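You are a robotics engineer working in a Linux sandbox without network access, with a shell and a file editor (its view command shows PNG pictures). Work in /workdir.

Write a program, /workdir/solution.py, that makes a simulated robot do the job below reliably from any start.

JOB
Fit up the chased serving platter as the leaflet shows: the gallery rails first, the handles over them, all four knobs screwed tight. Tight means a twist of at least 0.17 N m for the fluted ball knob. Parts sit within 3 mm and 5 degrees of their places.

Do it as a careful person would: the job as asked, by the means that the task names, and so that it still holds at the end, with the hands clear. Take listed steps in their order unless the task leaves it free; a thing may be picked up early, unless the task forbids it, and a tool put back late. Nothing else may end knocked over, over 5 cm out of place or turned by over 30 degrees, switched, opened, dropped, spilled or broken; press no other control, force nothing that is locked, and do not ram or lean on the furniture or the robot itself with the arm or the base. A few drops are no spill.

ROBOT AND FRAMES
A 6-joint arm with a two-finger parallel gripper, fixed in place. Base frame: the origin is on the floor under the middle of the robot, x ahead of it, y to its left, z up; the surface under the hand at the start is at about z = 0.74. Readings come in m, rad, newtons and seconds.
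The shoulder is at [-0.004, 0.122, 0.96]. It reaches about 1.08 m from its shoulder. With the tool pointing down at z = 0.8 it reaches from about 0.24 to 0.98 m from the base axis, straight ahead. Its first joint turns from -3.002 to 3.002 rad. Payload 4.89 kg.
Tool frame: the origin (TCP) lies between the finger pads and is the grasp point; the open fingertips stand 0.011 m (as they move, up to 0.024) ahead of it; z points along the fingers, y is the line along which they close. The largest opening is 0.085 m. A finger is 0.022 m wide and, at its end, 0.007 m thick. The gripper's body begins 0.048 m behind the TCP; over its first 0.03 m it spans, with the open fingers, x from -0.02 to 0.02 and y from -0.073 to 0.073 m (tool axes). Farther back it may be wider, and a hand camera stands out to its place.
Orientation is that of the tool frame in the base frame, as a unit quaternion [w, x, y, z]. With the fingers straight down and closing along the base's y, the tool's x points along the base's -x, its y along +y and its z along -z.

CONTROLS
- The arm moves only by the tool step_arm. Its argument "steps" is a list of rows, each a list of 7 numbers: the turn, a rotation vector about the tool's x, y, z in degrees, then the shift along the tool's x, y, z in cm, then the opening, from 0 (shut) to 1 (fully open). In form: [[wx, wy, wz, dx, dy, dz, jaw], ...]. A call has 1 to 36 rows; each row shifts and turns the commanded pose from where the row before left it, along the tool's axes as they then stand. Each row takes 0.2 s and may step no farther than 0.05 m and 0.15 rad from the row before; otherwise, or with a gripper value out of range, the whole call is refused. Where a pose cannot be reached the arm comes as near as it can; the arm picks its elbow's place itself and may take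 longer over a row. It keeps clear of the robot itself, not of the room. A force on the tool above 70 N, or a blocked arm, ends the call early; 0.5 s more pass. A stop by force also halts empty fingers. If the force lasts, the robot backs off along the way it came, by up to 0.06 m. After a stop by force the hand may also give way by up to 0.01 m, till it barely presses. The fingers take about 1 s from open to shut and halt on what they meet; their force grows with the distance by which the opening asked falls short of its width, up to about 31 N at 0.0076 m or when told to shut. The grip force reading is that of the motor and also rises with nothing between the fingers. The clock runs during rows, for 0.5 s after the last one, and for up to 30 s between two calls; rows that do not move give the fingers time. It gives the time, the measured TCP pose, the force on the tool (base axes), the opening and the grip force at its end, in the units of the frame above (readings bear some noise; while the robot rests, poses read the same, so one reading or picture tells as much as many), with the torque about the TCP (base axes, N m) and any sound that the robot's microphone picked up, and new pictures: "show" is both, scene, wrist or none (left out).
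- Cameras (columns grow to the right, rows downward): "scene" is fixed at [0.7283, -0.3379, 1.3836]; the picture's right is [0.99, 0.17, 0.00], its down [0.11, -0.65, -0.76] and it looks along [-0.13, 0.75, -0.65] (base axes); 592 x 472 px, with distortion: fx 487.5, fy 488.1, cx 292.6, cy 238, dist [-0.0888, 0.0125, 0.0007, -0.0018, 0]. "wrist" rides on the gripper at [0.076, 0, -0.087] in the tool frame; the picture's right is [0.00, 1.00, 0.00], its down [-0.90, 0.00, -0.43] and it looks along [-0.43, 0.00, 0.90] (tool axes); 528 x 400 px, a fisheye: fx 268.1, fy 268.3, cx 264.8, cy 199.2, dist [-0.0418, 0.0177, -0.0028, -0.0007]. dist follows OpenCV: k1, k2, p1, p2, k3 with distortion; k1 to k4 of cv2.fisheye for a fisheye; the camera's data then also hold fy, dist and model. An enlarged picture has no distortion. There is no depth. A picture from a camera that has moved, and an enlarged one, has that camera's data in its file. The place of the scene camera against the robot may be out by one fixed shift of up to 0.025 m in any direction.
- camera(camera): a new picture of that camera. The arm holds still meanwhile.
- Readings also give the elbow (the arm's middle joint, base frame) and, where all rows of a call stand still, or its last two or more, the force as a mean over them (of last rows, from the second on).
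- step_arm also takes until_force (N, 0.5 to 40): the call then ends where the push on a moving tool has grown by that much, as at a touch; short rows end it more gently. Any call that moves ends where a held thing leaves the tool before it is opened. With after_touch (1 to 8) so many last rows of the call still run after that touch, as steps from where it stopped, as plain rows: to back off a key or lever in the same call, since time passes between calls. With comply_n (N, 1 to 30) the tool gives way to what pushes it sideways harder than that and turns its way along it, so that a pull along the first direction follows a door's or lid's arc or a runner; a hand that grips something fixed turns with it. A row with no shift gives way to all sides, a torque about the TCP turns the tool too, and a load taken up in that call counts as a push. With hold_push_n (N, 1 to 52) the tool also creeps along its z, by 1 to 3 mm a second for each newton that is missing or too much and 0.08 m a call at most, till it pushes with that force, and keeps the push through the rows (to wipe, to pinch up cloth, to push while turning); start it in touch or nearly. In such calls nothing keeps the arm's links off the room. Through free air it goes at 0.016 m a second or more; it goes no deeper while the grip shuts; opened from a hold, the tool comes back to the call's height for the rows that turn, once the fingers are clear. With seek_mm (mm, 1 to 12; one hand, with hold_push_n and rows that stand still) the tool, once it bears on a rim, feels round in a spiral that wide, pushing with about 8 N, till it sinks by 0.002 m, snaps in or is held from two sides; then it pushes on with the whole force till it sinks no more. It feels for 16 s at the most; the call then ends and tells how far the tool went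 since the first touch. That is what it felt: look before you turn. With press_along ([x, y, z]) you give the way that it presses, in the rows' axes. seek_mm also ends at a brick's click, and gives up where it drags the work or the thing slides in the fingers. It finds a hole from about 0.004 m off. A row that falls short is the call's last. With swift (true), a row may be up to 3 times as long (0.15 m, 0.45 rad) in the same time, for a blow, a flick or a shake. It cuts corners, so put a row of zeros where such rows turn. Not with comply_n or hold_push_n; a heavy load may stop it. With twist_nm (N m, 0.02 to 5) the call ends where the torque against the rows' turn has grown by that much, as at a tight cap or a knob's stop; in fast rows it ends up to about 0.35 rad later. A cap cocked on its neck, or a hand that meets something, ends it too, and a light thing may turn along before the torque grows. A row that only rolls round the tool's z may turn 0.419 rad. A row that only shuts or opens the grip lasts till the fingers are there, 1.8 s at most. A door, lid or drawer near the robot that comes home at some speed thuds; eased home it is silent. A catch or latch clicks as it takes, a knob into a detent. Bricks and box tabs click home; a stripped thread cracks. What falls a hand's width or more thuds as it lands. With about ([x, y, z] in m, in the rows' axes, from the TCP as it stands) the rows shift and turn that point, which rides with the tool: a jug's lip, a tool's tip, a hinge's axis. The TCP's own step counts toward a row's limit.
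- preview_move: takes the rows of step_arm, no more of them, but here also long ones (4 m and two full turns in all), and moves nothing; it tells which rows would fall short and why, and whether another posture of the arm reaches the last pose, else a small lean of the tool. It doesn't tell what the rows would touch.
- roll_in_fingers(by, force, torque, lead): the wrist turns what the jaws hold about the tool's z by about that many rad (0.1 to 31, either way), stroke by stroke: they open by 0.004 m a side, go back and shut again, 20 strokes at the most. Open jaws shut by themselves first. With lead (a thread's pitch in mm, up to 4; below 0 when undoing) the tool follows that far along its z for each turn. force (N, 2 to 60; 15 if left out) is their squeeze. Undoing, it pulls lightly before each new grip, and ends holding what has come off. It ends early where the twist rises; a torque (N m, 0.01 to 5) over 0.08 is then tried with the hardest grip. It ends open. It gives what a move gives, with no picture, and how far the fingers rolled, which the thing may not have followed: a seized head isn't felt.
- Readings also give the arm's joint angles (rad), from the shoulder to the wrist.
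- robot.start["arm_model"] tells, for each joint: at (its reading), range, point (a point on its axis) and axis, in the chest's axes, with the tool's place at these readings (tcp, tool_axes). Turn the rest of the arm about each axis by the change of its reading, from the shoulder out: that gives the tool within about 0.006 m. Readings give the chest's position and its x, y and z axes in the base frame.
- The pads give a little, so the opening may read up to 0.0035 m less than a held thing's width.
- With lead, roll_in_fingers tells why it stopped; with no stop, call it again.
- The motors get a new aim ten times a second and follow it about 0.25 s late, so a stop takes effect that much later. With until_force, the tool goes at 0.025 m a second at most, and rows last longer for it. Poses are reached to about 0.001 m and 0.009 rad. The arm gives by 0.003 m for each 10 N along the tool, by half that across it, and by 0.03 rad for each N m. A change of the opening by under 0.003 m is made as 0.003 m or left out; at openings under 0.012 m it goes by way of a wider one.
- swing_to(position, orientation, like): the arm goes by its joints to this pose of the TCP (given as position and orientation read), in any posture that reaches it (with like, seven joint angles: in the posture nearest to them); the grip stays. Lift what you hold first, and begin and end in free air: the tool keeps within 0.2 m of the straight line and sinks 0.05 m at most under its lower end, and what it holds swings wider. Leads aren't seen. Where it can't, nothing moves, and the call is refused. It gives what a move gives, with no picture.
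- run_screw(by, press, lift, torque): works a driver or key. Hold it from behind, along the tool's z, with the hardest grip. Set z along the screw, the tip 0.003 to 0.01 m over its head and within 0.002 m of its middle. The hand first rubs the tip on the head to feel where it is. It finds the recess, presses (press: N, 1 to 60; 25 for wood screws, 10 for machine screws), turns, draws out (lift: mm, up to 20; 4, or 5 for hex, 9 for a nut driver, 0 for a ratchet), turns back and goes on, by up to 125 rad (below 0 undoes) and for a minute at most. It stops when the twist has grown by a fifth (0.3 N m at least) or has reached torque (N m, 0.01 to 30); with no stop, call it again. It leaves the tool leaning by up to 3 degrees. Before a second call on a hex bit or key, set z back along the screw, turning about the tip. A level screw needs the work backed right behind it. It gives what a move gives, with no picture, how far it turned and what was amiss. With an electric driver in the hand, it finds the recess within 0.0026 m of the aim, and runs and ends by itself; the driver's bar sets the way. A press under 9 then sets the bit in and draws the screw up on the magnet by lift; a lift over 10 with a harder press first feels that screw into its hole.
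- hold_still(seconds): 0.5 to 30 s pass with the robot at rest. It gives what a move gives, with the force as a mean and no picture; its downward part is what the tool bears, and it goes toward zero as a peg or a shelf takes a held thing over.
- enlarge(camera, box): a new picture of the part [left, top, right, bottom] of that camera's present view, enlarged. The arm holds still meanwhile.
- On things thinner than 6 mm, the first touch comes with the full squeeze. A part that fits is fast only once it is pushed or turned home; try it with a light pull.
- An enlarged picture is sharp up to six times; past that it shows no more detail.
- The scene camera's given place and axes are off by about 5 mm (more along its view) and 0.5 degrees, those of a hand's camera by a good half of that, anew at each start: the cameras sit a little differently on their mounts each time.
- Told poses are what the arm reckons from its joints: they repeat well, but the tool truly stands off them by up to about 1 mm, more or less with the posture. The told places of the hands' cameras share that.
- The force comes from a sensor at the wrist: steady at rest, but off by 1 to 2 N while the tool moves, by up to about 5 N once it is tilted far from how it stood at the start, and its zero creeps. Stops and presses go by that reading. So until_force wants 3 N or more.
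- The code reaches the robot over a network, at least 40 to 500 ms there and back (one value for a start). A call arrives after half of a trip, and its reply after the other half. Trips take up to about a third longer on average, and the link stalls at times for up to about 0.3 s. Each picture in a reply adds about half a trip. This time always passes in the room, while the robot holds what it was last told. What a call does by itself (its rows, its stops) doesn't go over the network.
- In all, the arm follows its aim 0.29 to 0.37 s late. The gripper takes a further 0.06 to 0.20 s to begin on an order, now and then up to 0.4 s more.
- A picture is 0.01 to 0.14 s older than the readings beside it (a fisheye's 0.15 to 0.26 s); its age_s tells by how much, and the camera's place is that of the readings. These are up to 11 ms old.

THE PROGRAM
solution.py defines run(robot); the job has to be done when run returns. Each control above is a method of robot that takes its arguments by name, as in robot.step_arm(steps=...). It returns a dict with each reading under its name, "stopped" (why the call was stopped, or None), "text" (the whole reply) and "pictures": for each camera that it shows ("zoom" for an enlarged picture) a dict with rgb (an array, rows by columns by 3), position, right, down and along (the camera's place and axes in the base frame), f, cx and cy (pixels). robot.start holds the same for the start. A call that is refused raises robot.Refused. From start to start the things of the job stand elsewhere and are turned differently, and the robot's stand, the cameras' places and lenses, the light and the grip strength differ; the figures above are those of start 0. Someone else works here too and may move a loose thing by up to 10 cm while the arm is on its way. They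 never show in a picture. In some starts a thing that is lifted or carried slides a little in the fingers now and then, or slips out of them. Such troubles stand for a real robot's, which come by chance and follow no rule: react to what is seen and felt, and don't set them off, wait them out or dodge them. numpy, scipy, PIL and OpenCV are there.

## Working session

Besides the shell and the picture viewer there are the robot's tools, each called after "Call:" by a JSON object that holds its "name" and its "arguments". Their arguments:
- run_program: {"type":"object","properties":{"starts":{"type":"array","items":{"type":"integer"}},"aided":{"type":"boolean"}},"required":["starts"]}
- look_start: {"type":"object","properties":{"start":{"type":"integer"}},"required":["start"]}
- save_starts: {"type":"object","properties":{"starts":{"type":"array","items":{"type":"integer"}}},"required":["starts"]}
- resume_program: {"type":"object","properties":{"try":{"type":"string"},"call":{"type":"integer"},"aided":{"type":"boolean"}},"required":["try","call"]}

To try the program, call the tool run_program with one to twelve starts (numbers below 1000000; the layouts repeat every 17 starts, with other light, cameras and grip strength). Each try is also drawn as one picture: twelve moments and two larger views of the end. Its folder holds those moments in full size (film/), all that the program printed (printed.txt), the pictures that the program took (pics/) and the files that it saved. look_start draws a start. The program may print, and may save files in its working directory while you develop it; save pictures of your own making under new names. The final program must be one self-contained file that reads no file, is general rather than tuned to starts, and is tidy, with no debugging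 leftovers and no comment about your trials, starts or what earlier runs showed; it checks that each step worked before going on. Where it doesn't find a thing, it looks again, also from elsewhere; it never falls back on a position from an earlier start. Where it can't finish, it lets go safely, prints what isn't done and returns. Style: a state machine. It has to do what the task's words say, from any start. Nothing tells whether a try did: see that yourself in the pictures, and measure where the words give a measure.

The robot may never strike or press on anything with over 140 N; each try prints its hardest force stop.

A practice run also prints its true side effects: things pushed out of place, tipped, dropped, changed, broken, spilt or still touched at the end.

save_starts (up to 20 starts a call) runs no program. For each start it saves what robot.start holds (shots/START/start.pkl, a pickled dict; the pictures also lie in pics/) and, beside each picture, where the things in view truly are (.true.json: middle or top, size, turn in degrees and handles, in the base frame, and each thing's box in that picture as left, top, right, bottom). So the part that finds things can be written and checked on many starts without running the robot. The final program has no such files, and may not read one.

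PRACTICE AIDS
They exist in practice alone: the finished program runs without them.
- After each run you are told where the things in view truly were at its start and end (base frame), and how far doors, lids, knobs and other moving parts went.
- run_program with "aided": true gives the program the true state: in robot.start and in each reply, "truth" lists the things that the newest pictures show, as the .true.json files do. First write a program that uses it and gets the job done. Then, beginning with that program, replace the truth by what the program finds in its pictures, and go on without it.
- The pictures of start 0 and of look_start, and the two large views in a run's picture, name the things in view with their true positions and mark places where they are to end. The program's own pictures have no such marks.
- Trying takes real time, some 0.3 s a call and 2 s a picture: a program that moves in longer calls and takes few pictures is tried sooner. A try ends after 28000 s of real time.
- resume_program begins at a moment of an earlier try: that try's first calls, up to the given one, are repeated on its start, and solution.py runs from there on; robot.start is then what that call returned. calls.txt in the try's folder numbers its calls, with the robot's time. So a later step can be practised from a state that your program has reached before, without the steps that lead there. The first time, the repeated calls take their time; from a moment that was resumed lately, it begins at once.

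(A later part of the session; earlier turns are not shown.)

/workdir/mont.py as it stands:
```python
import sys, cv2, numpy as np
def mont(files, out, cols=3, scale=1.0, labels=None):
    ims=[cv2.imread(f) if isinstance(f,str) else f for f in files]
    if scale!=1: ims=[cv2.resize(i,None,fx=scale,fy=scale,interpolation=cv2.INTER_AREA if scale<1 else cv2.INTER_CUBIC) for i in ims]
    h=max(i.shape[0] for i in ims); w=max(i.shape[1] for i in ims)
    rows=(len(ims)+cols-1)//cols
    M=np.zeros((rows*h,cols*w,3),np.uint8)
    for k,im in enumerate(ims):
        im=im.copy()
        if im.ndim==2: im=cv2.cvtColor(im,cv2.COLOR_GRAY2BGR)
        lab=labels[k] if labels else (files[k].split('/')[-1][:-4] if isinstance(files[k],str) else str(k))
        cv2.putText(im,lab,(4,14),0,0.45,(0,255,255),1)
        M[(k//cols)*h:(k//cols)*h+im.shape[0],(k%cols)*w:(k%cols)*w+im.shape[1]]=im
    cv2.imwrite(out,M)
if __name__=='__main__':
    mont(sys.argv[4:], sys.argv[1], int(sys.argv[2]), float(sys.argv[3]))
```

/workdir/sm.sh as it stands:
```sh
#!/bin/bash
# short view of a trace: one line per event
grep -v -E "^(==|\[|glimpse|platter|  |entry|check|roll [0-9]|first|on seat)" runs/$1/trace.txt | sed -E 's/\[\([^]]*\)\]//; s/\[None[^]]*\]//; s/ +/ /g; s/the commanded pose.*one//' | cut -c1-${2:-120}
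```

```bash
cd /workdir && cat src/10_base.py src/40_robot.py
```

```text
"""Fit up the serving platter: two gallery rails, two handles over them, four knobs screwed tight.

The hand camera finds and measures everything; the scene camera only tells where the felt board is.
The job is run by a state machine (class Job) that checks each step before it goes on.
All lengths are in metres, all angles in radians, all places in the base frame.
"""
import re
from collections import Counter
from dataclasses import dataclass
from enum import Enum, auto
from itertools import product, takewhile

import cv2
import numpy as np
from scipy.ndimage import map_coordinates, maximum_filter
from scipy.optimize import least_squares, minimize
from scipy.spatial import cKDTree
from scipy.spatial.transform import Rotation

# ---------------------------------------------------------------- the kit

TABLE_Z = 0.74
BOARD_SIZE = np.array([0.30, 0.76])
BOARD_THICK = 0.010
PLATE_SIZE = np.array([0.28, 0.18])
STUDS = np.array([[1, 1, 0], [-1, 1, 0], [-1, -1, 0], [1, -1, 0]]) * [0.122, 0.072, 0]
STUD_HEIGHT = 0.0355            # from the plate's top to a stud's tip
PLATTER_HEIGHT = 0.0495         # from its feet to a stud's tip
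STUD_RADIUS = 0.003
TIP_RADIUS = 0.002              # the flat end of a stud
HOLE_RADIUS = 0.0036            # the hole of an eye, seen from above
SINK_RADIUS = 0.0046            # the same hole from below, where it is countersunk
FOOT_RINGS = (0.0095, 0.00435)  # the rim of a knob's foot, and the mouth of its hole

UP = np.array([0.0, 0.0, 1.0])
ASKEW = np.array([0.6, 0.8, 0.01])      # a direction that nothing is likely to lie along


@dataclass(frozen=True)
class Kind:
    """A kind of part. Its origin is the middle of its foot, its x runs from eye to eye and its z is up."""
    name: str
    span: float                 # from eye to eye
    rim: float                  # the radius of an eye, or of a knob
    top: float                  # the height of an eye's top face, or of a knob's middle
    seat: float                 # the height of its foot above the studs' tips, once fitted
    hold: tuple                 # where the TCP is when it is held, as (x, z)
    width: float                # what the fingers read on it
    opening: float              # the opening with which it is taken
    profile: tuple              # of an eye or a knob, as (radius, height above top) in millimetres


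RAIL = Kind("rail", 0.244, 0.0087, 0.018, -0.0355, (-0.027, 0.028), 0.0032, 0.026, ((8.7, -18), (8.7, 0)))
HANDLE = Kind("handle", 0.144, 0.0107, 0.007, -0.0175, (0.0, 0.050), 0.0125, 0.034, ((10.7, -7), (10.7, 0)))
KNOB = Kind("knob", 0.0, 0.0125, 0.0118, -0.0105, (0.0, 0.0245), 0.0249, 0.040,
            ((9.1, -11.8), (11.9, -7.4), (12.5, 1.1), (11.0, 6.2), (6.7, 10.2), (3.9, 11.8)))

# a handle's arch, and the thick piece at its crown
ARCH = np.array([[0.030 * np.cos(a), 0, 0.022 + 0.021 * np.sin(a)] for a in np.linspace(-0.8, np.pi + 0.8, 40)])
CROWN = np.array([0, 0, 0.043])
CROWN_PROFILE = ((4.5, -15.5), (6.1, -11.5), (6.1, 11.5), (4.5, 15.5))


# ---------------------------------------------------------------- geometry

def unit(v):
    return v / np.linalg.norm(v, axis=-1, keepdims=True)


def wrap(angle, period=2 * np.pi):
    return (angle + period / 2) % period - period / 2


def heading(yaw):
    return np.array([np.cos(yaw), np.sin(yaw), 0.0])


def bearing(v):
    return float(np.arctan2(v[1], v[0]))


def turn(rotvec):
    return Rotation.from_rotvec(rotvec).as_matrix()


def rotvec_of(matrix):
    return Rotation.from_matrix(matrix).as_rotvec()


def angle_between(a, b):
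    return float(np.arccos(np.clip(unit(a) @ unit(b), -1, 1)))


def frame(x, z):
    """Axes (as columns) with the given z, and x as near to the given one as that allows."""
    z = unit(np.asarray(z, float))
    x = unit(x - z * (x @ z))
    return np.column_stack([x, np.cross(z, x), z])


def tool_axes(yaw, lean=0.0):
    """Fingers down, the camera behind them as seen along yaw; lean swings the fingertips ahead."""
    return frame(-heading(yaw), heading(yaw) * np.sin(lean) - UP * np.cos(lean))


@dataclass
class Pose:
    p: np.ndarray
    R: np.ndarray

    def __mul__(self, other):
        return Pose(self.at(other.p), self.R @ other.R)

    def at(self, local):
        return self.p + np.asarray(local) @ self.R.T

    def local(self, points):
        return (np.asarray(points) - self.p) @ self.R

    def inverse(self):
        return Pose(-self.p @ self.R, self.R.T)

    def shifted(self, by):
        return Pose(self.p + by, self.R)

    def nudged(self, six):
        """Shifted by six[:3] and turned by six[3:], both in the pose's own axes."""
        return self * Pose(np.asarray(six[:3], float), turn(six[3:]))

    def swung(self, rotvec, pivot):
        return Pose(pivot + turn(rotvec) @ (self.p - pivot), turn(rotvec) @ self.R)

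    def near(self, other, distance, angle):
        return (np.linalg.norm(self.p - other.p) <= distance
                and np.linalg.norm(rotvec_of(self.R.T @ other.R)) <= angle)


@dataclass
class Part:
    kind: Kind
    pose: Pose

    @property
    def features(self):
        """The middles of its eyes' top faces, or a knob's middle."""
        ends = (-0.5, 0.5) if self.kind.span else (0.0,)
        return self.pose.at([[end * self.kind.span, 0, self.kind.top] for end in ends])

    @property
    def model(self):
        return self.pose.local(self.features)

    @property
    def tilt(self):
        return angle_between(self.pose.R[:, 2], UP)

    @property
    def lying(self):
        """Whether a bar is on its side."""
        return self.kind is not KNOB and 0.8 < self.tilt < 2.3

    @property
    def needs_rolling(self):
        return self.kind is RAIL and self.tilt > 0.8

    def turned(self, up):
        """The part turned about its own length, so that its top points along up."""
        axes = frame(self.pose.R[:, 0] + 1e-6 * ASKEW, up + 1e-6 * ASKEW[::-1])
        return Part(self.kind, Pose(self.pose.p + self.kind.top / 2 * (self.pose.R - axes)[:, 2], axes))

    def fallen(self):
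        """The bar as it lies once it has fallen over to the side that it leans to. A handle's arch dips a little."""
        return self.turned(unit(self.pose.R[:, 2] * [1, 1, 0] + 1e-6 * ASKEW) - 0.11 * (self.kind is HANDLE) * UP)

    def points(self):
        """Points spread over it, to keep clear of."""
        kind = self.kind
        ends = np.array([[-0.5, 0, 0], [0.5, 0, 0]]) * kind.span
        points = [circle(Pose(end, np.eye(3)), radius, 12, below=-kind.top - height)
                  for end in ends for radius, height in np.divide(kind.profile, 1000)]
        points += [stroke(*ends + height * UP, 30) for height in (0.0, kind.top)]
        if kind is HANDLE:
            points.append(ARCH)
        return self.pose.at(np.vstack(points))

    def covers(self, other):
        """Whether most of the other part lies where this one is, so that both cannot be there."""
        return np.median(cKDTree(self.points()[:, :2]).query(other.points()[:, :2])[0]) < 0.008


@dataclass
class Seat:
    """Where a part belongs, in the platter's axes, and on which studs."""
    kind: Kind
    studs: tuple
    filled: bool = False

    def part(self, platter):
        """The part as it lies once it is fitted."""
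        tips = STUDS[list(self.studs)]
        along = tips[-1] - tips[0] if self.kind.span else np.array([1.0, 0, 0])
        return Part(self.kind, platter * Pose(tips.mean(0) + self.kind.seat * UP, frame(along, UP)))


# ---------------------------------------------------------------- the robot

MAX_OPENING = 0.085
FINGERTIP = 0.024               # ahead of the TCP, with the fingers shut
HAND_LENGTH = 0.242             # from the wrist's middle to the TCP
WRIST_LINK = 0.0997
SIDE_OFFSET = 0.133             # of the wrist from the arm's plane
STRETCH = (0.30, 0.812)         # how near and how far the wrist may be from the shoulder
ROLL_LIMIT = 2.85
HEADROOM = 0.095                # nothing on the board stands higher than this
LEAFLET_SLOPE = 0.45            # how far the leaflet leans back for its height, at the least


class Trouble(Exception):
    """A step did not work out."""


def swing_of(z):
    """The shortest turn that takes straight down to z, as a rotation vector."""
    return unit(np.cross(-UP, z) + 1e-12) * angle_between(-UP, z)


class Arm:
    """Moves the tool and keeps the newest reading."""

    def __init__(self, robot):
        self.robot = robot
        self.shoulder = np.add(robot.start["chest position"], robot.start["arm_model"]["point"][0])
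        self.opening = min(robot.start["width"], MAX_OPENING)
        self.take(robot.start)

    def take(self, reading, aim=None):
        """Note a reading. The next rows count from aim if the tool is there, else from where it is."""
        self.reading = reading
        self.pose = Pose(np.array(reading["position"]), Rotation.from_quat(np.roll(reading["orientation"], -1)).as_matrix())
        self.aim = aim if aim and not reading["stopped"] and self.pose.near(aim, 0.0012, 0.009) else self.pose

    def plane_of(self, tool):
        """The bearing of the arm's plane for a pose of the tool."""
        wrist = tool.p - HAND_LENGTH * tool.R[:, 2] - self.shoulder
        return bearing(wrist) - np.arcsin(min(1.0, SIDE_OFFSET / np.hypot(*wrist[:2])))

    def wrist_of(self, tool):
        """The wrist's three joints for a pose of the tool, from the hand to the forearm."""
        side = heading(self.plane_of(tool) + np.pi / 2)
        links = [HAND_LENGTH * tool.R[:, 2], WRIST_LINK * unit(np.cross(tool.R[:, 2], side)), SIDE_OFFSET * side]
        return tool.p - np.cumsum(links, axis=0)

    def roll_of(self, tool):
        """How far the hand is rolled from the middle of its range."""
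        upright = turn(-swing_of(tool.R[:, 2])) @ tool.R
        return wrap(bearing(-upright[:, 0]) - self.plane_of(tool))

    def reaches(self, tool):
        stretch = np.linalg.norm(self.wrist_of(tool)[-1] - self.shoulder)
        return STRETCH[0] < stretch < STRETCH[1] and abs(self.roll_of(tool)) < ROLL_LIMIT

    def path(self, start, goal, step):
        """Poses along a straight line, with the hand rolling the way that its range allows."""
        ends = np.array([[*pose.p, *swing_of(pose.R[:, 2]), self.plane_of(pose) + self.roll_of(pose)]
                         for pose in (start, goal)])
        way = ends[1] - ends[0]
        count = max(np.linalg.norm(way[:3]) / step, (np.linalg.norm(way[3:6]) + abs(way[6])) / 0.13, 1)
        return [Pose(x[:3], turn(x[3:6]) @ tool_axes(x[6])) for x in np.linspace(*ends, int(np.ceil(count)) + 1)[1:]]

    def drive(self, goals, step, **options):
        """Run through the goals. False if a force or a limit of the arm ended the move."""
        poses = [self.aim]
        for goal in goals:
            poses += self.path(poses[-1], goal, step)
        rows = [[*np.degrees(rotvec_of(a.R.T @ b.R)), *100 * a.local(b.p), self.opening / MAX_OPENING]
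                for a, b in zip(poses, poses[1:])]
        for first in range(0, len(rows), 36):
            steps = np.array(rows[first:first + 36]).tolist()
            aim = poses[first + len(steps)]
            self.take(self.robot.step_arm(steps=steps, **options), aim)
            if "left the tool" in (self.reading["stopped"] or ""):
                raise Trouble("a part slipped out of the fingers")
            if self.reading["stopped"] or not self.pose.near(aim, 0.006, 0.05):
                return False
        return True

    def move(self, *goals, step=0.035):
        """Go through free air, and come to rest."""
        if not self.drive([*goals, goals[-1]], step):
            raise Trouble(self.reading["stopped"] or "the arm fell short of its goal")

    def settle(self, goal):
        """Go to a pose as exactly as the arm can."""
        for _ in range(3):
            self.move(goal, step=0.015)
            if self.aim is not self.pose:
                return

    def feel(self, goal, force, step=0.004):
        """Go slowly toward the goal. True if the tool touched something on the way."""
        return not self.drive([goal], step, until_force=force)

    def touch(self, goal, force):
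        """Like feel, but a stop only counts when it comes twice at the same place, as the force reads unevenly."""
        stop = None
        for _ in range(8):
            if not self.feel(goal, force):
                return False
            if stop and self.pose.near(stop, 0.001, 0.02):
                break
            stop = self.pose
        return True

    def nudge(self, by):
        """Shift the tool a little and let it rest. Gives the force on it then."""
        if not self.drive([self.aim.shifted(by)] * 4, 1.0):
            raise Trouble(self.reading["stopped"] or "the arm fell short of its goal")
        return np.array(self.reading["mean force"])

    def roll(self, **options):
        """Turn what is between the fingers, stroke by stroke. Gives how far, and why it stopped early."""
        self.take(self.robot.roll_in_fingers(**options))
        self.opening = self.reading["width"]
        return abs(float(self.reading["fingers rolled"])), self.reading["stopped"] or ""

    def grip(self, opening):
        """Open or shut the fingers. Gives the width at which they end."""
        self.opening = opening
        self.drive([self.aim], 1.0)
        return self.reading["width"]


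class Camera:
    """Takes enlarged pictures with the hand camera."""

    def __init__(self, robot, arm):
        self.robot, self.arm, self.mount = robot, arm, CAMERA
        self.lens = robot.start["pictures"]["wrist"]

    def look(self, point, half):
        """A view of all that lies within about half of the point."""
        lens, local = self.lens, (self.arm.pose * self.mount).local(point)
        off = angle_between(local, UP)
        pixel = unit(local[:2]) * lens["f"] * off * np.polyval([*lens["dist"][::-1], 1], off ** 2) + [lens["cx"], lens["cy"]]
        size = np.array(lens["rgb"].shape[1::-1])
        half = np.clip(lens["f"] * np.arctan(half / np.linalg.norm(local)), 44, size.min() / 2)
        pixel = np.clip(pixel, half, size - half)
        reply = self.robot.enlarge(camera="wrist", box=[int(c) for c in (*pixel - half, *pixel + half)])
        return View.of(reply["pictures"]["zoom"], self.mount, self.arm.reading["clock"])


def hand_boxes(opening):
    """The fingers, their links, the hand and its camera as boxes in the tool's axes: lower and upper corners."""
    half = opening / 2
    boxes = [([-0.011, half, 0.0], [0.011, half + 0.008, FINGERTIP]),
             ([-0.011, half, -0.02], [0.011, half + 0.02, 0.002]),
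             ([-0.02, half, -0.045], [0.02, half + 0.04, -0.02]),
             ([-0.03, 0.0, -0.09], [0.03, 0.07, -0.045]),
             ([-0.05, 0.0, -0.3], [0.05, 0.05, -0.09]),
             ([0.04, 0.0, -0.12], [0.105, 0.02, -0.07])]
    return np.array(boxes).transpose(1, 0, 2)


def hand_corners(opening):
    lower, upper = hand_boxes(opening)
    return np.vstack([np.column_stack([x[:, 0], side * upper[:, 1], z[:, 2]])
                      for x in (lower, upper) for side in (-1, 1) for z in (lower, upper)])


def clearance(tool, opening, obstacles):
    """How far the hand keeps from the obstacles' points."""
    local = tool.local(obstacles)[:, None]
    local[..., 1] = np.abs(local[..., 1])
    lower, upper = hand_boxes(opening)
    return float(np.linalg.norm(np.maximum(0, np.maximum(lower - local, local - upper)), axis=-1).min())


class Bench:
    """The felt board, and the room about it in which the arm works. Its x points away from the robot."""

    def __init__(self, arm, board):
        self.arm, self.board = arm, board
        self.back = BOARD_SIZE[0] / 2 + 0.04        # the leaflet's foot lies no nearer than this

    @property
    def yaw(self):
        return bearing(self.board.R[:, 0])

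    def make_room(self, points):
        """Things stand at these points, so the leaflet begins behind them."""
        self.back = max(self.back, self.board.local(points)[:, 0].max() + 0.015)

    def allows(self, tool, opening=None):
        """Whether the arm reaches the pose with its hand and wrist clear of the table, the leaflet and the walls."""
        wrist = self.board.local(self.arm.wrist_of(tool))
        hand = self.board.local(tool.at(hand_corners(opening or self.arm.opening)))
        return (self.arm.reaches(tool) and np.abs(wrist[:, 1]).max() < BOARD_SIZE[1] / 2 + 0.05
                and wrist[:, 2].min() > 0.12 and np.all(wrist[:, 0] < 0.08 + 0.6 * wrist[:, 2])
                and np.all(hand[:, 0] < self.back + LEAFLET_SLOPE * (hand[:, 2] + BOARD_THICK)))

    def leaned(self, tool, pivot, opening=None):
        """The tool's pose, swung about the pivot by as little as it takes to be allowed. None if nothing does."""
        outward = unit((pivot - self.arm.shoulder) * [1, 1, 0])
        endward = self.board.R[:, 1] * np.sign(self.board.local(pivot)[1])
        for lean in np.arange(0, 0.65, 0.03):
            for way in (outward, unit(outward + endward), endward, self.board.R[:, 0]):
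                swung = tool.swung(lean * np.cross(way, UP), pivot)
                if self.allows(swung, opening):
                    return swung
        return None

    def easy_yaw(self, yaw, point):
        """Of a yaw and its opposite, the one that rolls the hand less at that point."""
        plane = self.arm.plane_of(Pose(point, tool_axes(0)))
        return plane + wrap(yaw - plane, np.pi)

    def above(self, tool, hang=FINGERTIP):
        """The pose over this one at which all that reaches hang below the TCP clears the things on the board."""
        raised = tool.shifted(UP * max(0.0, self.board.p[2] + HEADROOM + hang - tool.p[2]))
        return self.leaned(raised, raised.p) or raised

    def travel(self, goal, hang=FINGERTIP, bulky=False):
        """Go up and across to the pose above the goal. A bulky load is turned over the middle of the board."""
        way = [self.above(self.arm.aim, hang), self.above(goal, hang)]
        if bulky:
            between = self.arm.path(*way, 0.01)
            middle = between[len(between) // 2]
            way.insert(1, middle.shifted(-self.board.R[:, 0] * max(0.0, self.board.local(middle.p)[0])))
        self.arm.move(*way)

    def stand(self, target, yaw, height, back, side=0.0, orbit=0.0):
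        """Bring the camera to a place from which it sees the target, behind and beside it as seen along yaw."""
        axes = tool_axes(yaw)
        eye = target + height * UP - back * heading(yaw) + side * heading(yaw + np.pi / 2)
        tool = self.leaned(Pose(eye - axes @ CAMERA.p, axes).swung(orbit * heading(yaw), target), target)
        if tool:
            self.travel(tool)
        return tool is not None
```

```bash
cd /workdir && cat src/50_inspect.py src/36_coarse.py; cat tmp/src_016/60_plan.py | sed -n 55,140p
```

```text
# ---------------------------------------------------------------- finding and measuring

ANYHOW = (0.03, 0.03, 0.02, 0.1, 0.1, 0.3)      # how far a pose may be off: shifts, then turns
BARELY = (0.002, 0.002, 0.0002, 0.001, 0.001, 0.004)
UNTURNED = (0.01, 0.01, 0.01, 1e-4, 1e-4, 1e-4)
ENDWISE = (0.03, 0.03, 0.02, 1e-4, 0.2, 0.3)    # two eyes do not tell how a bar is rolled


def fit_standing_bar(guess, views, reach):
    """A bar by its eyes, or None. A rail that shows its countersinks is upside down."""
    kind = guess.kind
    seen = [(k, find_eye(view, guess.features[k], UP, kind.rim, reach)) for k, view in views if k < 2]
    pose, _, kept = fit_pose(guess.pose, guess.model, seen, ENDWISE)
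    trace(kind.name, len(kept), [s and (round(s.score, 2), round(s.sunk, 2)) for _, s in seen], pose.p, 1e3 * (pose.p - guess.pose.p))  #dbg
    if len(kept) < 3:
        return None
    if kind is RAIL and np.mean([sighting.sunk for _, sighting in kept]) > 0.075:
        pose = pose.nudged([0, 0, kind.top, np.pi, 0, 0])
    return Part(kind, pose)


def fit_lying_bar(guess, views):
    """A rail by the outlines of its ends, or a handle by its arch. None if they do not show."""
    pose, model = guess.pose, np.vstack([guess.model, CROWN])
    for reach in (0.028, 0.004):
        if guess.kind is RAIL:
            seen = [(k, find_outline(view, RAIL.profile, pose.at(model[k]), pose.R[:, 2], reach)) for k, view in views]
        else:
            seen = [(k, find_crown(view, pose, reach)) for k, view in views if k == 2]
        pose, _, kept = fit_pose(pose, model, seen, ENDWISE if guess.kind is RAIL else UNTURNED)
    trace("lying", guess.kind.name, len(kept), [s and round(s.score, 2) for _, s in seen], pose.p, pose.R[:, 2], 1e3 * (pose.p - guess.pose.p))  #dbg
    plain = len(kept) >= max(2, len(seen) - 1) and np.mean([sighting.score for _, sighting in kept]) > 0.41
    return Part(guess.kind, pose) if plain else None


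class Inspector:
    """Takes the hand camera to where it can see, and makes poses of what it sees."""

    def __init__(self, robot, arm, bench):
        self.arm, self.bench, self.camera = arm, bench, Camera(robot, arm)
        self.surveys = 0
        self.stud_views = []    # (stud, view) from the newest measurement of the platter

    def survey(self):
        """Look the whole work place over, each time from other places. Gives the platter's and the parts' rough poses."""
        rows, columns = (((-0.11, 0.13), np.linspace(-0.39, 0.39, 4)),
                         ((-0.13, 0.06, 0.24), np.linspace(-0.48, 0.48, 5)))[self.surveys % 2]
        views = []
        for k, row in enumerate(rows):
            for column in columns[::(-1) ** k]:
                target = self.bench.board.at([row, column, 0])
                if self.bench.stand(target, self.bench.yaw, 0.33, 0.04):
                    views.append(self.camera.look(target, 0.17))
        self.surveys += 1
        board = self.bench.board = refine_board(views, self.bench.board)
        plane = board.shifted(0.01 * UP)
        found = spot_parts(views, plane) + spot_lying_bars(views, plane)
        return spot_platter(views, board), [(score, part) for score, middle, part in found if board.local(middle)[0] < 0.3]

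    def platter(self, guess, tops, swing):
        """The platter's exact pose, or None if it is not there. tops tells for some studs what is uppermost on them.

        The first time, more views are taken, and they also tell how the camera sits on the hand.
        """
        first = self.camera.mount is CAMERA
        model = STUDS + np.outer([tops.get(k) is KNOB for k in range(4)], UP) * (KNOB.seat + KNOB.top)
        yaw = self.arm.plane_of(Pose(guess.p, tool_axes(0)))
        self.stud_views = []
        for roll, orbit in [(swing, 0.3), (swing, -0.3)] + first * [(2.1, 0), (0, 0), (-2.1, 0)]:
            if self.bench.stand(guess.p, yaw + roll, 0.3, 0.055, orbit=orbit):
                self.stud_views += [(k, self.camera.look(guess.at(model[k]), 0.034)) for k in range(4)]
        views = [(k, view) for k, view in self.stud_views if k in tops]
        pose = guess
        for reach in (0.016, 0.003):
            points, axis = pose.at(model), pose.R[:, 2]
            seen = [(k, find_outline(view, KNOB.profile, points[k], axis, reach) if tops[k] is KNOB
                     else find_stud(view, points[k], axis, reach, tops[k])) for k, view in views]
            pose, mount, kept = fit_pose(pose, model, seen, ANYHOW, CAMERA if first else None, stray=0.0005)
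            for _, view in self.stud_views:
                view.mount = mount or view.mount
        trace("platter", len(kept), len(views), pose.p, np.degrees(pose.R[:2, 2]), np.degrees(bearing(pose.R[:, 0])), mount and 1e3 * (mount.p - CAMERA.p))  #dbg
        if len(kept) < max(5, 0.6 * len(views)) or len({k for k, _ in kept}) < 3:
            return None
        self.camera.mount = mount or self.camera.mount
        return pose

    def on_seat(self, seat, platter):
        """How far each eye of a part, or a knob, is off its seat, in the platter's axes. None if no part shows there."""
        part, axis = seat.part(platter), platter.R[:, 2]
        seen = [(n, find_outline(view, KNOB.profile, point + 0.003 * axis, axis, 0.007) if seat.kind is KNOB
                 else find_rim(view, point, axis, seat.kind.rim, 0.005))
                for n, point in enumerate(part.features) for k, view in self.stud_views if k == seat.studs[n]]
        pose, _, kept = fit_pose(part.pose, part.model, seen, ENDWISE)
        offsets = (pose.at(part.model) - part.features) @ platter.R
        trace("on seat", len(kept), [s and round(s.score, 2) for _, s in seen], np.round(1e3 * offsets, 1).tolist())  #dbg
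        return offsets if len(kept) >= 2 * len(seat.studs) else None

    def studs_from_here(self, platter, tops):
        """Sightings of the studs named in tops, from where the hand is."""
        tips = platter.at(STUDS)
        return [(k, find_stud(self.camera.look(tips[k], 0.022), tips[k], platter.R[:, 2], 0.0045, under))
                for k, under in tops.items()]

    def part(self, guess):
        """A part's exact pose, or None if it is not about where it is thought to be."""
        return self.knob(guess) if guess.kind is KNOB else self.bar(guess)

    def bar(self, guess):
        """A rail or a handle. One that was last known to lean may have stood up, or fallen on that side."""
        kind, standing, lying = guess.kind, guess.turned(UP), guess.fallen()
        leans, middle = guess.tilt > 0.15, standing.features.mean(0)
        marks = [*standing.features] + [lying.pose.at(CROWN)] * (leans and kind is HANDLE)
        yaw = self.bench.easy_yaw(bearing(guess.pose.R[:, 0]), middle)
        views = [(k, self.camera.look(mark, 0.03 if k < 2 else 0.055)) for side in (0.05, -0.05)
                 if self.bench.stand(middle, yaw, 0.12 + 0.6 * kind.span, kind.span / 2 - 0.03, side)
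                 for k, mark in enumerate(marks)]
        return (fit_standing_bar(standing, views, 0.016) or fit_standing_bar(standing, views, 0.03)
                or (fit_lying_bar(lying, views) if leans else None))

    def knob(self, guess):
        middle = guess.features[0]
        yaw = self.arm.plane_of(Pose(middle, tool_axes(0)))
        views = [self.camera.look(middle, 0.032) for back, side in ((0.07, 0.06), (-0.01, 0), (0.07, -0.06))
                 if self.bench.stand(middle, yaw, 0.2, back, side)]
        if len(views) < 2:
            return None
        middle, axis, score = find_knob(views, middle, 0.016)
        trace("knob", round(score, 2), middle, axis, 1e3 * (middle - guess.features[0]))  #dbg
        if score < 0.3:
            return None
        axis = UP if angle_between(axis, UP) < 0.6 else axis
        return Part(KNOB, Pose(middle - KNOB.top * axis, frame(ASKEW, axis)))

    def glimpse(self, part, reach):
        """How far a knob, or the eye of a bar nearest the camera, shows from where it should be, in the tool's axes.

        One view does not tell its distance, so it is taken to lie as far along the tool as it should. None if not seen.
        """
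        if part.kind is not KNOB and part.tilt > np.pi / 2:
            part = part.turned(-part.pose.R[:, 2])
        point = max(part.features, key=lambda feature: self.arm.pose.local(feature)[0])
        view, axis = self.camera.look(point, part.kind.rim + reach), part.pose.R[:, 2]
        if part.kind is KNOB:
            sighting = find_outline(view, KNOB.profile, point, axis, reach)
        else:
            sighting = find_eye(view, point, axis, part.kind.rim, reach)
        trace("glimpse", sighting and (round(sighting.score, 2), (1e3 * (view.tool.local(view.onto(sighting.point, point, view.tool.R[:, 2])) - self.arm.pose.local(point))).round(2).tolist()[:2], round(1e3 * (view.tool.local(sighting.point) - self.arm.pose.local(point))[2], 1)), self.arm.reading["width"])  #dbg
        return sighting and view.tool.local(view.onto(sighting.point, point, view.tool.R[:, 2])) - self.arm.pose.local(point)


def find_board(picture):
    """The felt board's pose from the scene camera, or None."""
    x, y = np.meshgrid(np.arange(-0.2, 1.2, 0.005), np.arange(-1.2, 1.2, 0.005))
    points = np.dstack([x, y, 0 * x + TABLE_Z + BOARD_THICK])
    local = Pose(picture["position"], frame(picture["right"], picture["along"])).local(points)
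    flat = local[..., :2] / np.maximum(local[..., 2:], 1e-3)
    square = np.minimum((flat ** 2).sum(-1, keepdims=True), 1.2)
    flat *= 1 + picture["dist"][0] * square + picture["dist"][1] * square ** 2
    pixels = (flat * picture["f"] + [picture["cx"], picture["cy"]]).astype(np.float32)
    rgb = cv2.remap(cv2.GaussianBlur(picture["rgb"], (0, 0), 1), pixels, None, cv2.INTER_LINEAR).astype(float)
    green = (rgb[..., 1] > 1.03 * rgb[..., ::2].max(-1) + 1) & (np.hypot(x, y) < 1.2)
    green = cv2.morphologyEx(green.astype(np.uint8), cv2.MORPH_OPEN, np.ones((3, 3)))
    if not green.any():
        return None
    _, labels = cv2.connectedComponents(cv2.dilate(green, np.ones((45, 45))))
    felt = (green > 0) & (labels == np.bincount(labels[green > 0]).argmax())
    middle, (width, length), angle = cv2.minAreaRect(points[felt][:, :2].astype(np.float32))
    across = np.radians(angle + (0 if width < length else 90))
    yaw = bearing(middle) + wrap(across - bearing(middle), np.pi)
    return Pose(np.array([*middle, TABLE_Z + BOARD_THICK]), frame(heading(yaw), UP))


def thin_out(found, apart):
    """Of entries (score, point, ...) that lie close together, only the best."""
    kept = []
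    for entry in sorted(found, key=lambda entry: -entry[0]):
        if all(np.linalg.norm(entry[1] - other[1]) > apart for other in kept):
            kept.append(entry)
    return kept


def spot_round_things(views, plane):
    """For each kind, the places near the plane, as (score, point), that look like its eyes or like a knob."""
    found = {RAIL: [], HANDLE: [], KNOB: []}
    cells = plane.at([[x, y, 0] for x in np.arange(-4, 7) * 0.08 for y in np.arange(-9, 10) * 0.08])
    for view in views:
        for cell in cells[view.holds(cells, -20)]:
            patch, gold = (Patch(view, Pose(cell, plane.R), 0.062, 0.0006, mix, crisp=0.5) for mix in (VIVID, GOLD))
            holes = np.maximum(*(patch.match(circle(patch.plane, r, 24), 0.044) for r in (HOLE_RADIUS, SINK_RADIUS)))
            for kind in (RAIL, HANDLE):
                rims = patch.match(circle(patch.plane, kind.rim, 32), 0.044)
                found[kind] += patch.peaks(np.minimum(maximum_filter(rims, 2), holes), 4, least=0.42)
            ball = outline(KNOB.profile, cell, UP, view.camera.p, 48)
            scores = 0.65 * patch.match(ball, 0.044) + 0.35 * gold.match(ball, 0.044, bright=-1)
            found[KNOB] += patch.peaks(scores, 4, least=0.42)
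    return {kind: thin_out(places, 0.016) for kind, places in found.items()}


def pair_eyes(eyes, mosaic, kind):
    """Rough poses, as (score, middle, part), of parts that join two of the eyes by a straight bar."""
    found = []
    for k, (first_score, a) in enumerate(eyes):
        for second_score, b in eyes[:k]:
            if abs(np.linalg.norm(b - a) - kind.span) < 0.013:
                pose = Pose((a + b) / 2 - kind.top * UP, frame(b - a, UP))
                lines = [stroke(*mosaic.plane.p * UP + ([a, b] + side * pose.R[:, 1]) * [1, 1, 0], 24)[2:-2]
                         for side in np.linspace(-0.009, 0.009, 13)]
                bar = np.mean(np.max([mosaic.support(line) for line in lines], axis=0))
                found.append((min(first_score, second_score, bar), pose.p, Part(kind, pose)))
    return [entry for entry in found if entry[0] > 0.42]


def spot_parts(views, plane):
    """Rough poses of all parts that the views seem to show near the plane, as (score, middle, part)."""
    places = spot_round_things(views, plane)
    mosaic = Mosaic(views, plane, 0.6, 0.0015, VIVID)
    bars = pair_eyes(places[RAIL], mosaic, RAIL) + pair_eyes(places[HANDLE], mosaic, HANDLE)
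    eyes = [eye for _, _, part in bars for eye in part.features]
    return bars + [(score, point, Part(KNOB, Pose(point - KNOB.top * UP, np.eye(3)))) for score, point in places[KNOB]
                   if score > 0.62 or all(np.linalg.norm(point - eye) > 0.014 for eye in eyes)]


def side_view(kind):
    """The lines that a bar shows when it lies on its side, as (x, z, 0) in its own axes."""
    if kind is RAIL:
        holes = [circle(Pose(np.array([0.0135 * k, 0, 0]), np.eye(3)), 0.0033 if k % 2 else 0.004, 12) for k in range(-7, 8)]
        return [line + [0, RAIL.top / 2, 0] for line in holes + rectangle(np.array([0.261, RAIL.top]), 0.005)]
    arch = ARCH[:, [0, 2, 1]]
    return ([arch + side * np.cross(unit(np.gradient(arch, axis=0)), UP) for side in (-0.0035, 0.0035)]
            + [stroke(np.array([-0.06, z, 0]), np.array([0.06, z, 0]), 15) for z in (0.0, 0.004)])


def spot_lying_bars(views, plane):
    """Rough poses, as (score, middle, part), of rails and handles that seem to lie on their sides."""
    mosaic, found = Mosaic(views, plane, 0.66, 0.0015, VIVID, sharp=30), []
    for kind, yaws, allowance in ((RAIL, np.arange(0, 180, 1.5), 0.17), (HANDLE, np.arange(0, 360, 4), -0.05)):
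        found += thin_out([(score + allowance, pose.p, Part(kind, pose.nudged([0, 0, 0, -np.pi / 2, 0, 0])))
                           for score, pose in mosaic.search(side_view(kind), np.radians(yaws), count=3)], 0.07)[:2]
    return [entry for entry in found if entry[0] > 0.42]


def spot_platter(views, board):
    """The rough pose of the platter (the middle of its studs' tips), or None."""
    mosaic = Mosaic(views, board.shifted((PLATTER_HEIGHT - STUD_HEIGHT - 0.003) * UP), 0.6, 0.003, GOLD)
    score, pose = mosaic.search(rectangle(PLATE_SIZE, 0.012, 0.015), np.radians(np.arange(0, 180, 2)), bright=True)[0]
    return pose.shifted(STUD_HEIGHT * UP) if score > 0.45 else None


def refine_board(views, board):
    mosaic = Mosaic(views, board, 0.46, 0.002, VIVID)
    score, pose = mosaic.search(rectangle(BOARD_SIZE - 0.002, 0.02), np.radians(np.arange(-4, 4.1, 0.4)))[0]
    return pose if score > 0.35 else board


def plan_roll(bench, rail, obstacles):
    """Poses of the tool that pinch a lying rail by the edge of an eye and roll it past its tipping point, or None."""
    along, across, top = rail.pose.R.T
    up = across * np.sign(across[2])
    options = []
    for eye in rail.features - RAIL.top / 2 * top:
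        for way in (along, -along):
            pinch = Pose(eye + (RAIL.rim - 0.0055 + FINGERTIP) * up, frame(way, -up))
            tools = [pinch.swung(angle * np.cross(top, up), rail.pose.p - RAIL.rim * up) for angle in np.linspace(0, 1.02, 9)]
            if all(bench.allows(tool, RAIL.opening) for tool in [*tools, drawn_back(tools[-1])]):
                room = min(clearance(tool, RAIL.opening, obstacles) for tool in tools)
                options += [(min(room, 0.02) - 0.001 * abs(bench.arm.roll_of(pinch)), tools)] * (room > 0.004)
    return max(options, key=lambda option: option[0])[1] if options else None


def plan_rest(bench, kind, held, obstacles):
    """A pose of the tool that sets the held part down on free felt, as upright as the hand can turn it.

    A rail that is not held upright is laid on its side, where there is room to roll it over.
    """
    arm, board, up = bench.arm, bench.board, held.R[:, 2]
    if kind is RAIL and abs(up[1]) > 0.7:
        up = -held.R[:, 1] * np.sign(held.R[2, 1])
    way, utmost = unit(up * [1, 1, 0] + 1e-9), {RAIL: 0.96, HANDLE: 1.22, KNOB: 1.08}[kind]
    if kind is RAIL and up[2] > 0.7:
        way = np.array([0, 1, 0])
    tilt = min(angle_between(up, -UP), 0.35 if way[0] < -0.4 else utmost)
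    level = Pose(np.zeros(3), tool_axes(0) @ turn(tilt * np.cross(-UP, way)).T)
    points = Part(kind, level * held).points()
    level = level.shifted(-np.append(points[:, :2].mean(0), points[:, 2].min()))
    points += level.p
    ground = cKDTree(obstacles[:, :2])
    options = []
    for yaw in np.arange(24) * np.pi / 12:
        for x in np.linspace(-0.1, 0.1, 5):
            for y in np.linspace(-0.33, 0.33, 23):
                spot = board * Pose(np.array([x, y, 0]), turn(yaw * UP))
                edge = (BOARD_SIZE / 2 - np.abs(board.local(spot.at(points))[:, :2])).min()
                room = min(3 * edge, ground.query(spot.at(points[::4])[:, :2])[0].min() - 0.01)
                tool, over = spot * level, Pose(spot.p + 0.2 * UP, tool_axes(bench.yaw))
                if room > 0.005 and arm.reaches(over) and arm.reaches(drawn_back(tool)) and bench.allows(tool, kind.opening):
                    room = min(0.05, room, 2 * clearance(tool, kind.opening, obstacles))
                    options.append((room - 0.02 * np.linalg.norm(tool.p - arm.pose.p) - 0.002 * abs(arm.roll_of(tool)), tool))
    for _, tool in sorted(options, key=lambda option: -option[0]):
        part = Part(kind, tool * held)
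        if kind is not RAIL or part.tilt < 0.8 or plan_roll(bench, part.fallen(), obstacles):
            return tool
    raise Trouble("there is no free place on the felt")
```

```bash
cd /workdir && cat sm2.sh; ls runs | tail -30; cat exp3.py; cat rec.py; cat build.py
```

```text
#!/bin/bash
./sm.sh $1 ${2:-100} | grep -v -E "^(rail|handle) [04] |^rest|^grip.*True|^rolled None|^low" | head -${3:-40}
016_start103
016_start105
016_start107
016_start109
016_start111
016_start112
016_start116
016_start117
016_start129
016_start146
017_start150
017_start151
017_start152
017_start153
017_start154
017_start155
017_start157
017_start161
017_start163
017_start180
018_start157
018_start158
018_start159
018_start160
018_start161
018_start164
018_start165
018_start166
018_start197
018_start214
class Job(Job):
    todo=[0,2,4]; dropped=False; others=[]
    def choose(s):
        if not s.todo: return State.FINISH
        s.seat=s.seats[s.todo[0]]
        return super().choose()
    def survey(s):
        r=super().survey()
        if s.dropped: s.loose=[(min(sc,0.505) if any(o.kind is q.kind and np.linalg.norm((o.pose.p-q.pose.p)[:2])<0.02 for o in s.others) else sc+0.08,q) for sc,q in s.loose]
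        return r
    def inspect(s):
        s.seat=None
        return super().inspect() if s.inspector.camera.mount is CAMERA else State.CHOOSE
    def align(s):
        arm=s.arm
        if s.dropped:
            trace('RIGHTED',s.part.kind.name); s.todo=s.todo[1:]; s.dropped=False; s.put_down(); s.loose.append((0.51,s.part)); s.visits.clear(); s.bumps.clear(); return State.CHOOSE
        rng=np.random.default_rng(int(1e4*abs(arm.pose.p[0])))
        t=s.tool_at_seat(); a=s.bench.above(arm.aim,s.hang); P=arm.path(a,s.bench.above(t,s.hang),0.02)
        p=P[int(rng.uniform(0,0.6)*len(P))].nudged([0,0,0,{RAIL:0.85,HANDLE:0.4,KNOB:0.5}[s.part.kind]*rng.choice([-1,1]),0,0])
        s.others=[q for sc,q in s.loose if sc>0.5]
        arm.drive([a,p,p],0.035); s.held=None; arm.grip(0.05); s.dropped=True; trace('dropped',s.part.kind.name,arm.pose.p)
        s.visits.clear()
        s.survey()
        return State.CHOOSE
import pickle, traceback
np.set_printoptions(precision=4,suppress=True,linewidth=200)
class Rec:
    def __init__(s,r): s.r=r; s.start=r.start; s.Refused=r.Refused; s.log=[('start',{},s.strip(r.start))]
    def strip(s,d): return dict(d,pictures={c:{k:v for k,v in p.items() if k!='rgb'} for c,p in (d.get('pictures') or {}).items()})
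    def __getattr__(s,n):
        def f(**k):
            r=getattr(s.r,n)(**k); s.log.append((n,k,s.strip(r))); return r
        return f
_run=run
def run(robot):
    r=Rec(robot)
    try: _run(r)
    except Exception: print(traceback.format_exc()[-900:])
    finally: pickle.dump(r.log,open('log.pkl','wb'))
_T=open('trace.txt','w')
def trace(*a):
    print(*[x.round(4) if isinstance(x,np.ndarray) and np.abs(x).max()<1.3 and x.shape==(3,) and x[2]>0.7 else x.round(2) if isinstance(x,np.ndarray) else round(float(x),4) if isinstance(x,float) else x for x in a],file=_T,flush=True)
LIMIT=1300
import glob,sys
s=''.join(open(f).read() for f in sorted(glob.glob('/workdir/src/*.py')))
if len(sys.argv)==1:
    s=''.join(l for l in s.splitlines(True) if not l.rstrip().endswith('#dbg'))
for t in sys.argv[1:]: s+='\n\n'+open(t).read()
open('/workdir/solution.py','w').write(s)
compile(s,'solution.py','exec'); print(len(s.splitlines()),'lines')
```

```bash
cd /workdir && cat t27.py; cat t25.py; cat load.py dev.py
```

```text
# for each layout: is there a place to lay a rail down and roll it?
from load import *
import sys,time
class R: pass
def world(i):
    r=R(); r.start=start(i); arm=Arm(r); T=truth(i)
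    board=find_board(r.start['pictures']['scene'])
    for t in T:
        if 'felt' in t['name']: board=Pose(np.array([*t['centre'][:2],0.75]),frame(heading(bearing(board.R[:,0])+wrap(np.radians(t['yaw'])-bearing(board.R[:,0]),np.pi/2)),UP))
    bench=Bench(arm,board); parts=[]
    for t in T:
        c=np.array(t['centre']); y=np.radians(t['yaw'])
        if 'platter' in t['name']: pl=Pose(np.array([*c[:2],0.7995]),frame(heading(y),UP))
        if 'rail' in t['name']: parts.append(Part(RAIL,Pose(c-0.009*UP,frame(heading(y),UP))))
        if 'handle' in t['name']: parts.append(Part(HANDLE,Pose(c-0.025*UP,frame(heading(y+np.pi/2),UP))))
        if 'knob' in t['name']: parts.append(Part(KNOB,Pose(c-0.012*UP,np.eye(3))))
    job=Job.__new__(Job); job.platter=pl; job.seats=[]; job.bumps=[]; job.bench=bench; job.arm=arm
    bench.make_room(pl.at(np.vstack(rectangle(PLATE_SIZE,1))))
    return job,parts
if __name__=='__main__':
  for i in range(17):
    job,parts=world(i); out=[]
    for rail in [p for p in parts if p.kind is RAIL]:
        job.loose=[(1,p) for p in parts if p is not rail]; ob=job.obstacles()
        for held in (Pose(np.array([0,-0.009,0.0185]),frame(np.array([1.,0,0]),np.array([0,1.,0]))),Pose(np.array([-0.027,0,0.0106]),np.eye(3))):
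            t0=time.time(); tool=plan_rest(job.bench,RAIL,held,ob)
            if tool is None: out.append('none'); continue
            p=Part(RAIL,tool*held)
            out.append('%s clr%4.0f %.0fs'%('roll' if plan_roll(job.bench,p,ob,0.002) else 'NO  ',1e3*clearance(tool,RAIL.opening,ob),time.time()-t0))
    print(i,len(parts),out)
# replay the close look at bars from the traces of the drop tests
from load import *
import load, re, sys
out=[]
def ray(v): return unit(v.camera.R@np.append((np.array(v.rgb.shape[1::-1])/2-v.centre)/v.f,1))
load.trace=lambda *a: out.append(a)
for d in runs(sys.argv[1]):
    if not os.path.exists(d+'/log.pkl'): continue
    T=open(d+'/trace.txt').read().split('\n'); L=None; n=0
    mount=CAMERA.shifted(np.array([float(x) for x in re.search(r'platter.*\[(.*)\]','\n'.join(T))[1].split()])/1e3)
    for i,l in enumerate(T):
        if l.startswith('== LOCATE') and i+2<len(T) and re.match(r'(rail|handle) [012] ',T[i+1]) and n<4:
            n+=1; L=L or log(d); kind=RAIL if T[i+1][0]=='r' else HANDLE
            a=int(l.split()[-1]); b=int([x for x in T[i+1:] if x.startswith('==')][0].split()[-1])
            E=[r for _,_,r in L[a:b] if 'zoom' in r['pictures']]
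            W=[View.of(r['pictures']['zoom'],mount) for r in E]; m=len(W)//2
            if len(W) not in (4,6): continue
            marks=[meet([W[k].camera.p,W[k+m].camera.p],[ray(W[k]),ray(W[k+m])],np.array([.5,.3,.77])) for k in range(2)]
            print(marks) if len(sys.argv)>2 else 0; mid=np.mean(marks,0); mid[2]=0.769 if kind is RAIL else 0.762
            g=Part(kind,Pose(mid-kind.top*UP,frame(marks[1]-marks[0],UP)))
            views=[(k%m,v) for k,v in enumerate(W)]
            out.clear(); p=fit_standing_bar(g,views,0.016) or fit_standing_bar(g,views,0.03)
            j=[x for x in T[i+1:i+4] if x.startswith('lying')]
            if not p and j:
                up=np.array([float(x) for x in re.findall(r'\[([^\]]*)\]',j[0])[2].split()])
                p=fit_lying_bar(g.turned(up),views)
            t=[t for r in E for t in r['truth'] if kind.name in t['name']]; t=min(t,key=lambda t:np.linalg.norm(t['centre']-mid)) if t else None
            print(d[-3:],a,kind.name,[(o[1],) if o[0]!='lying' else o[2:4] for o in out],'tilt',t and t['tilt'],
                  p and ('%.0f'%np.degrees(p.tilt),t and (1e3*(p.pose.at([0,0,0.009 if kind is RAIL else 0.025])-t['centre'])).round(1)))
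import glob
from dev import *
exec(''.join(open(f).read() for f in sorted(glob.glob('/workdir/src/*.py'))))
def trace(*a): pass
def unpack(x):
    if isinstance(x,tuple) and x and isinstance(x[0],str):
        if x[0]=='View': return View(cv2.imread(x[1][0])[:,:,::-1].copy(),x[2],x[3],unpack(x[4]),unpack(x[5]),0.0)
        if x[0]=='Pose': return Pose(x[1],x[2])
        if x[0]=='Kind': return {'rail':RAIL,'handle':HANDLE,'knob':KNOB}[x[1]]
    if isinstance(x,list): return [unpack(y) for y in x]
    return x
def finds(pat,name):
    for d in runs(pat):
        if os.path.exists(d+'/finds.pkl'):
            for e in pickle.load(open(d+'/finds.pkl','rb')):
                if e[0]==name: yield (int(d.split('start')[1]),)+e[1:]
import pickle, json, numpy as np, cv2, glob, os
from mont import mont
np.set_printoptions(precision=4,suppress=True,linewidth=200)
def loadpic(path):
    d=json.load(open(path[:-4]+'.json'))
    for k in ('position','right','down','along','dist'):
        if k in d: d[k]=np.array(d[k],float)
    d['rgb']=cv2.imread(path)[:,:,::-1].copy()
    return d
def start(i): return pickle.load(open(f'shots/{i}/start.pkl','rb'))
def truth(i):
    out={}
    for c in ('scene','wrist'):
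        for t in json.load(open(f'shots/{i}/pics/000_{c}.true.json'))['things']: out[(t['name'],tuple(t['centre']))]=t
    return list(out.values())
def save(name,rgb): cv2.imwrite(name,np.clip(rgb,0,255).astype(np.uint8)[:,:,::-1] if rgb.ndim==3 else np.clip(rgb,0,255).astype(np.uint8))
def datasets(pat='runs/00[78]_*/data.pkl'):
    for f in sorted(glob.glob(pat),key=lambda f:int(f.split('start')[1].split('/')[0])):
        yield int(f.split('start')[1].split('/')[0]),pickle.load(open(f,'rb'))
def log(d):
    L=pickle.load(open(d+'/log.pkl','rb'))
    F={c:iter(sorted(glob.glob('%s/pics/*_%s.png'%(d,c)),key=lambda f:int(os.path.basename(f).split('_')[0]))) for c in ('scene','wrist','zoom')}
    for i,(n,k,r) in enumerate(L):
        for c,p in r['pictures'].items():
            p['file']=next(F[c]); p['rgb']=cv2.imread(p['file'])[:,:,::-1].copy()
    return L
def runs(pat): return sorted(glob.glob('/workdir/runs/'+pat),key=lambda f:int(f.split('start')[1]))
def things(L,upto=None):
    out={}
    for n,k,r in L[:upto]:
        for t in r.get('truth') or []:
            key=[q for q in out if q[0]==t['name'] and np.linalg.norm(np.subtract(q[1],t['centre']))<0.004]
            out[key[0] if key else (t['name'],tuple(t['centre']))]=t
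    return list(out.values())
```

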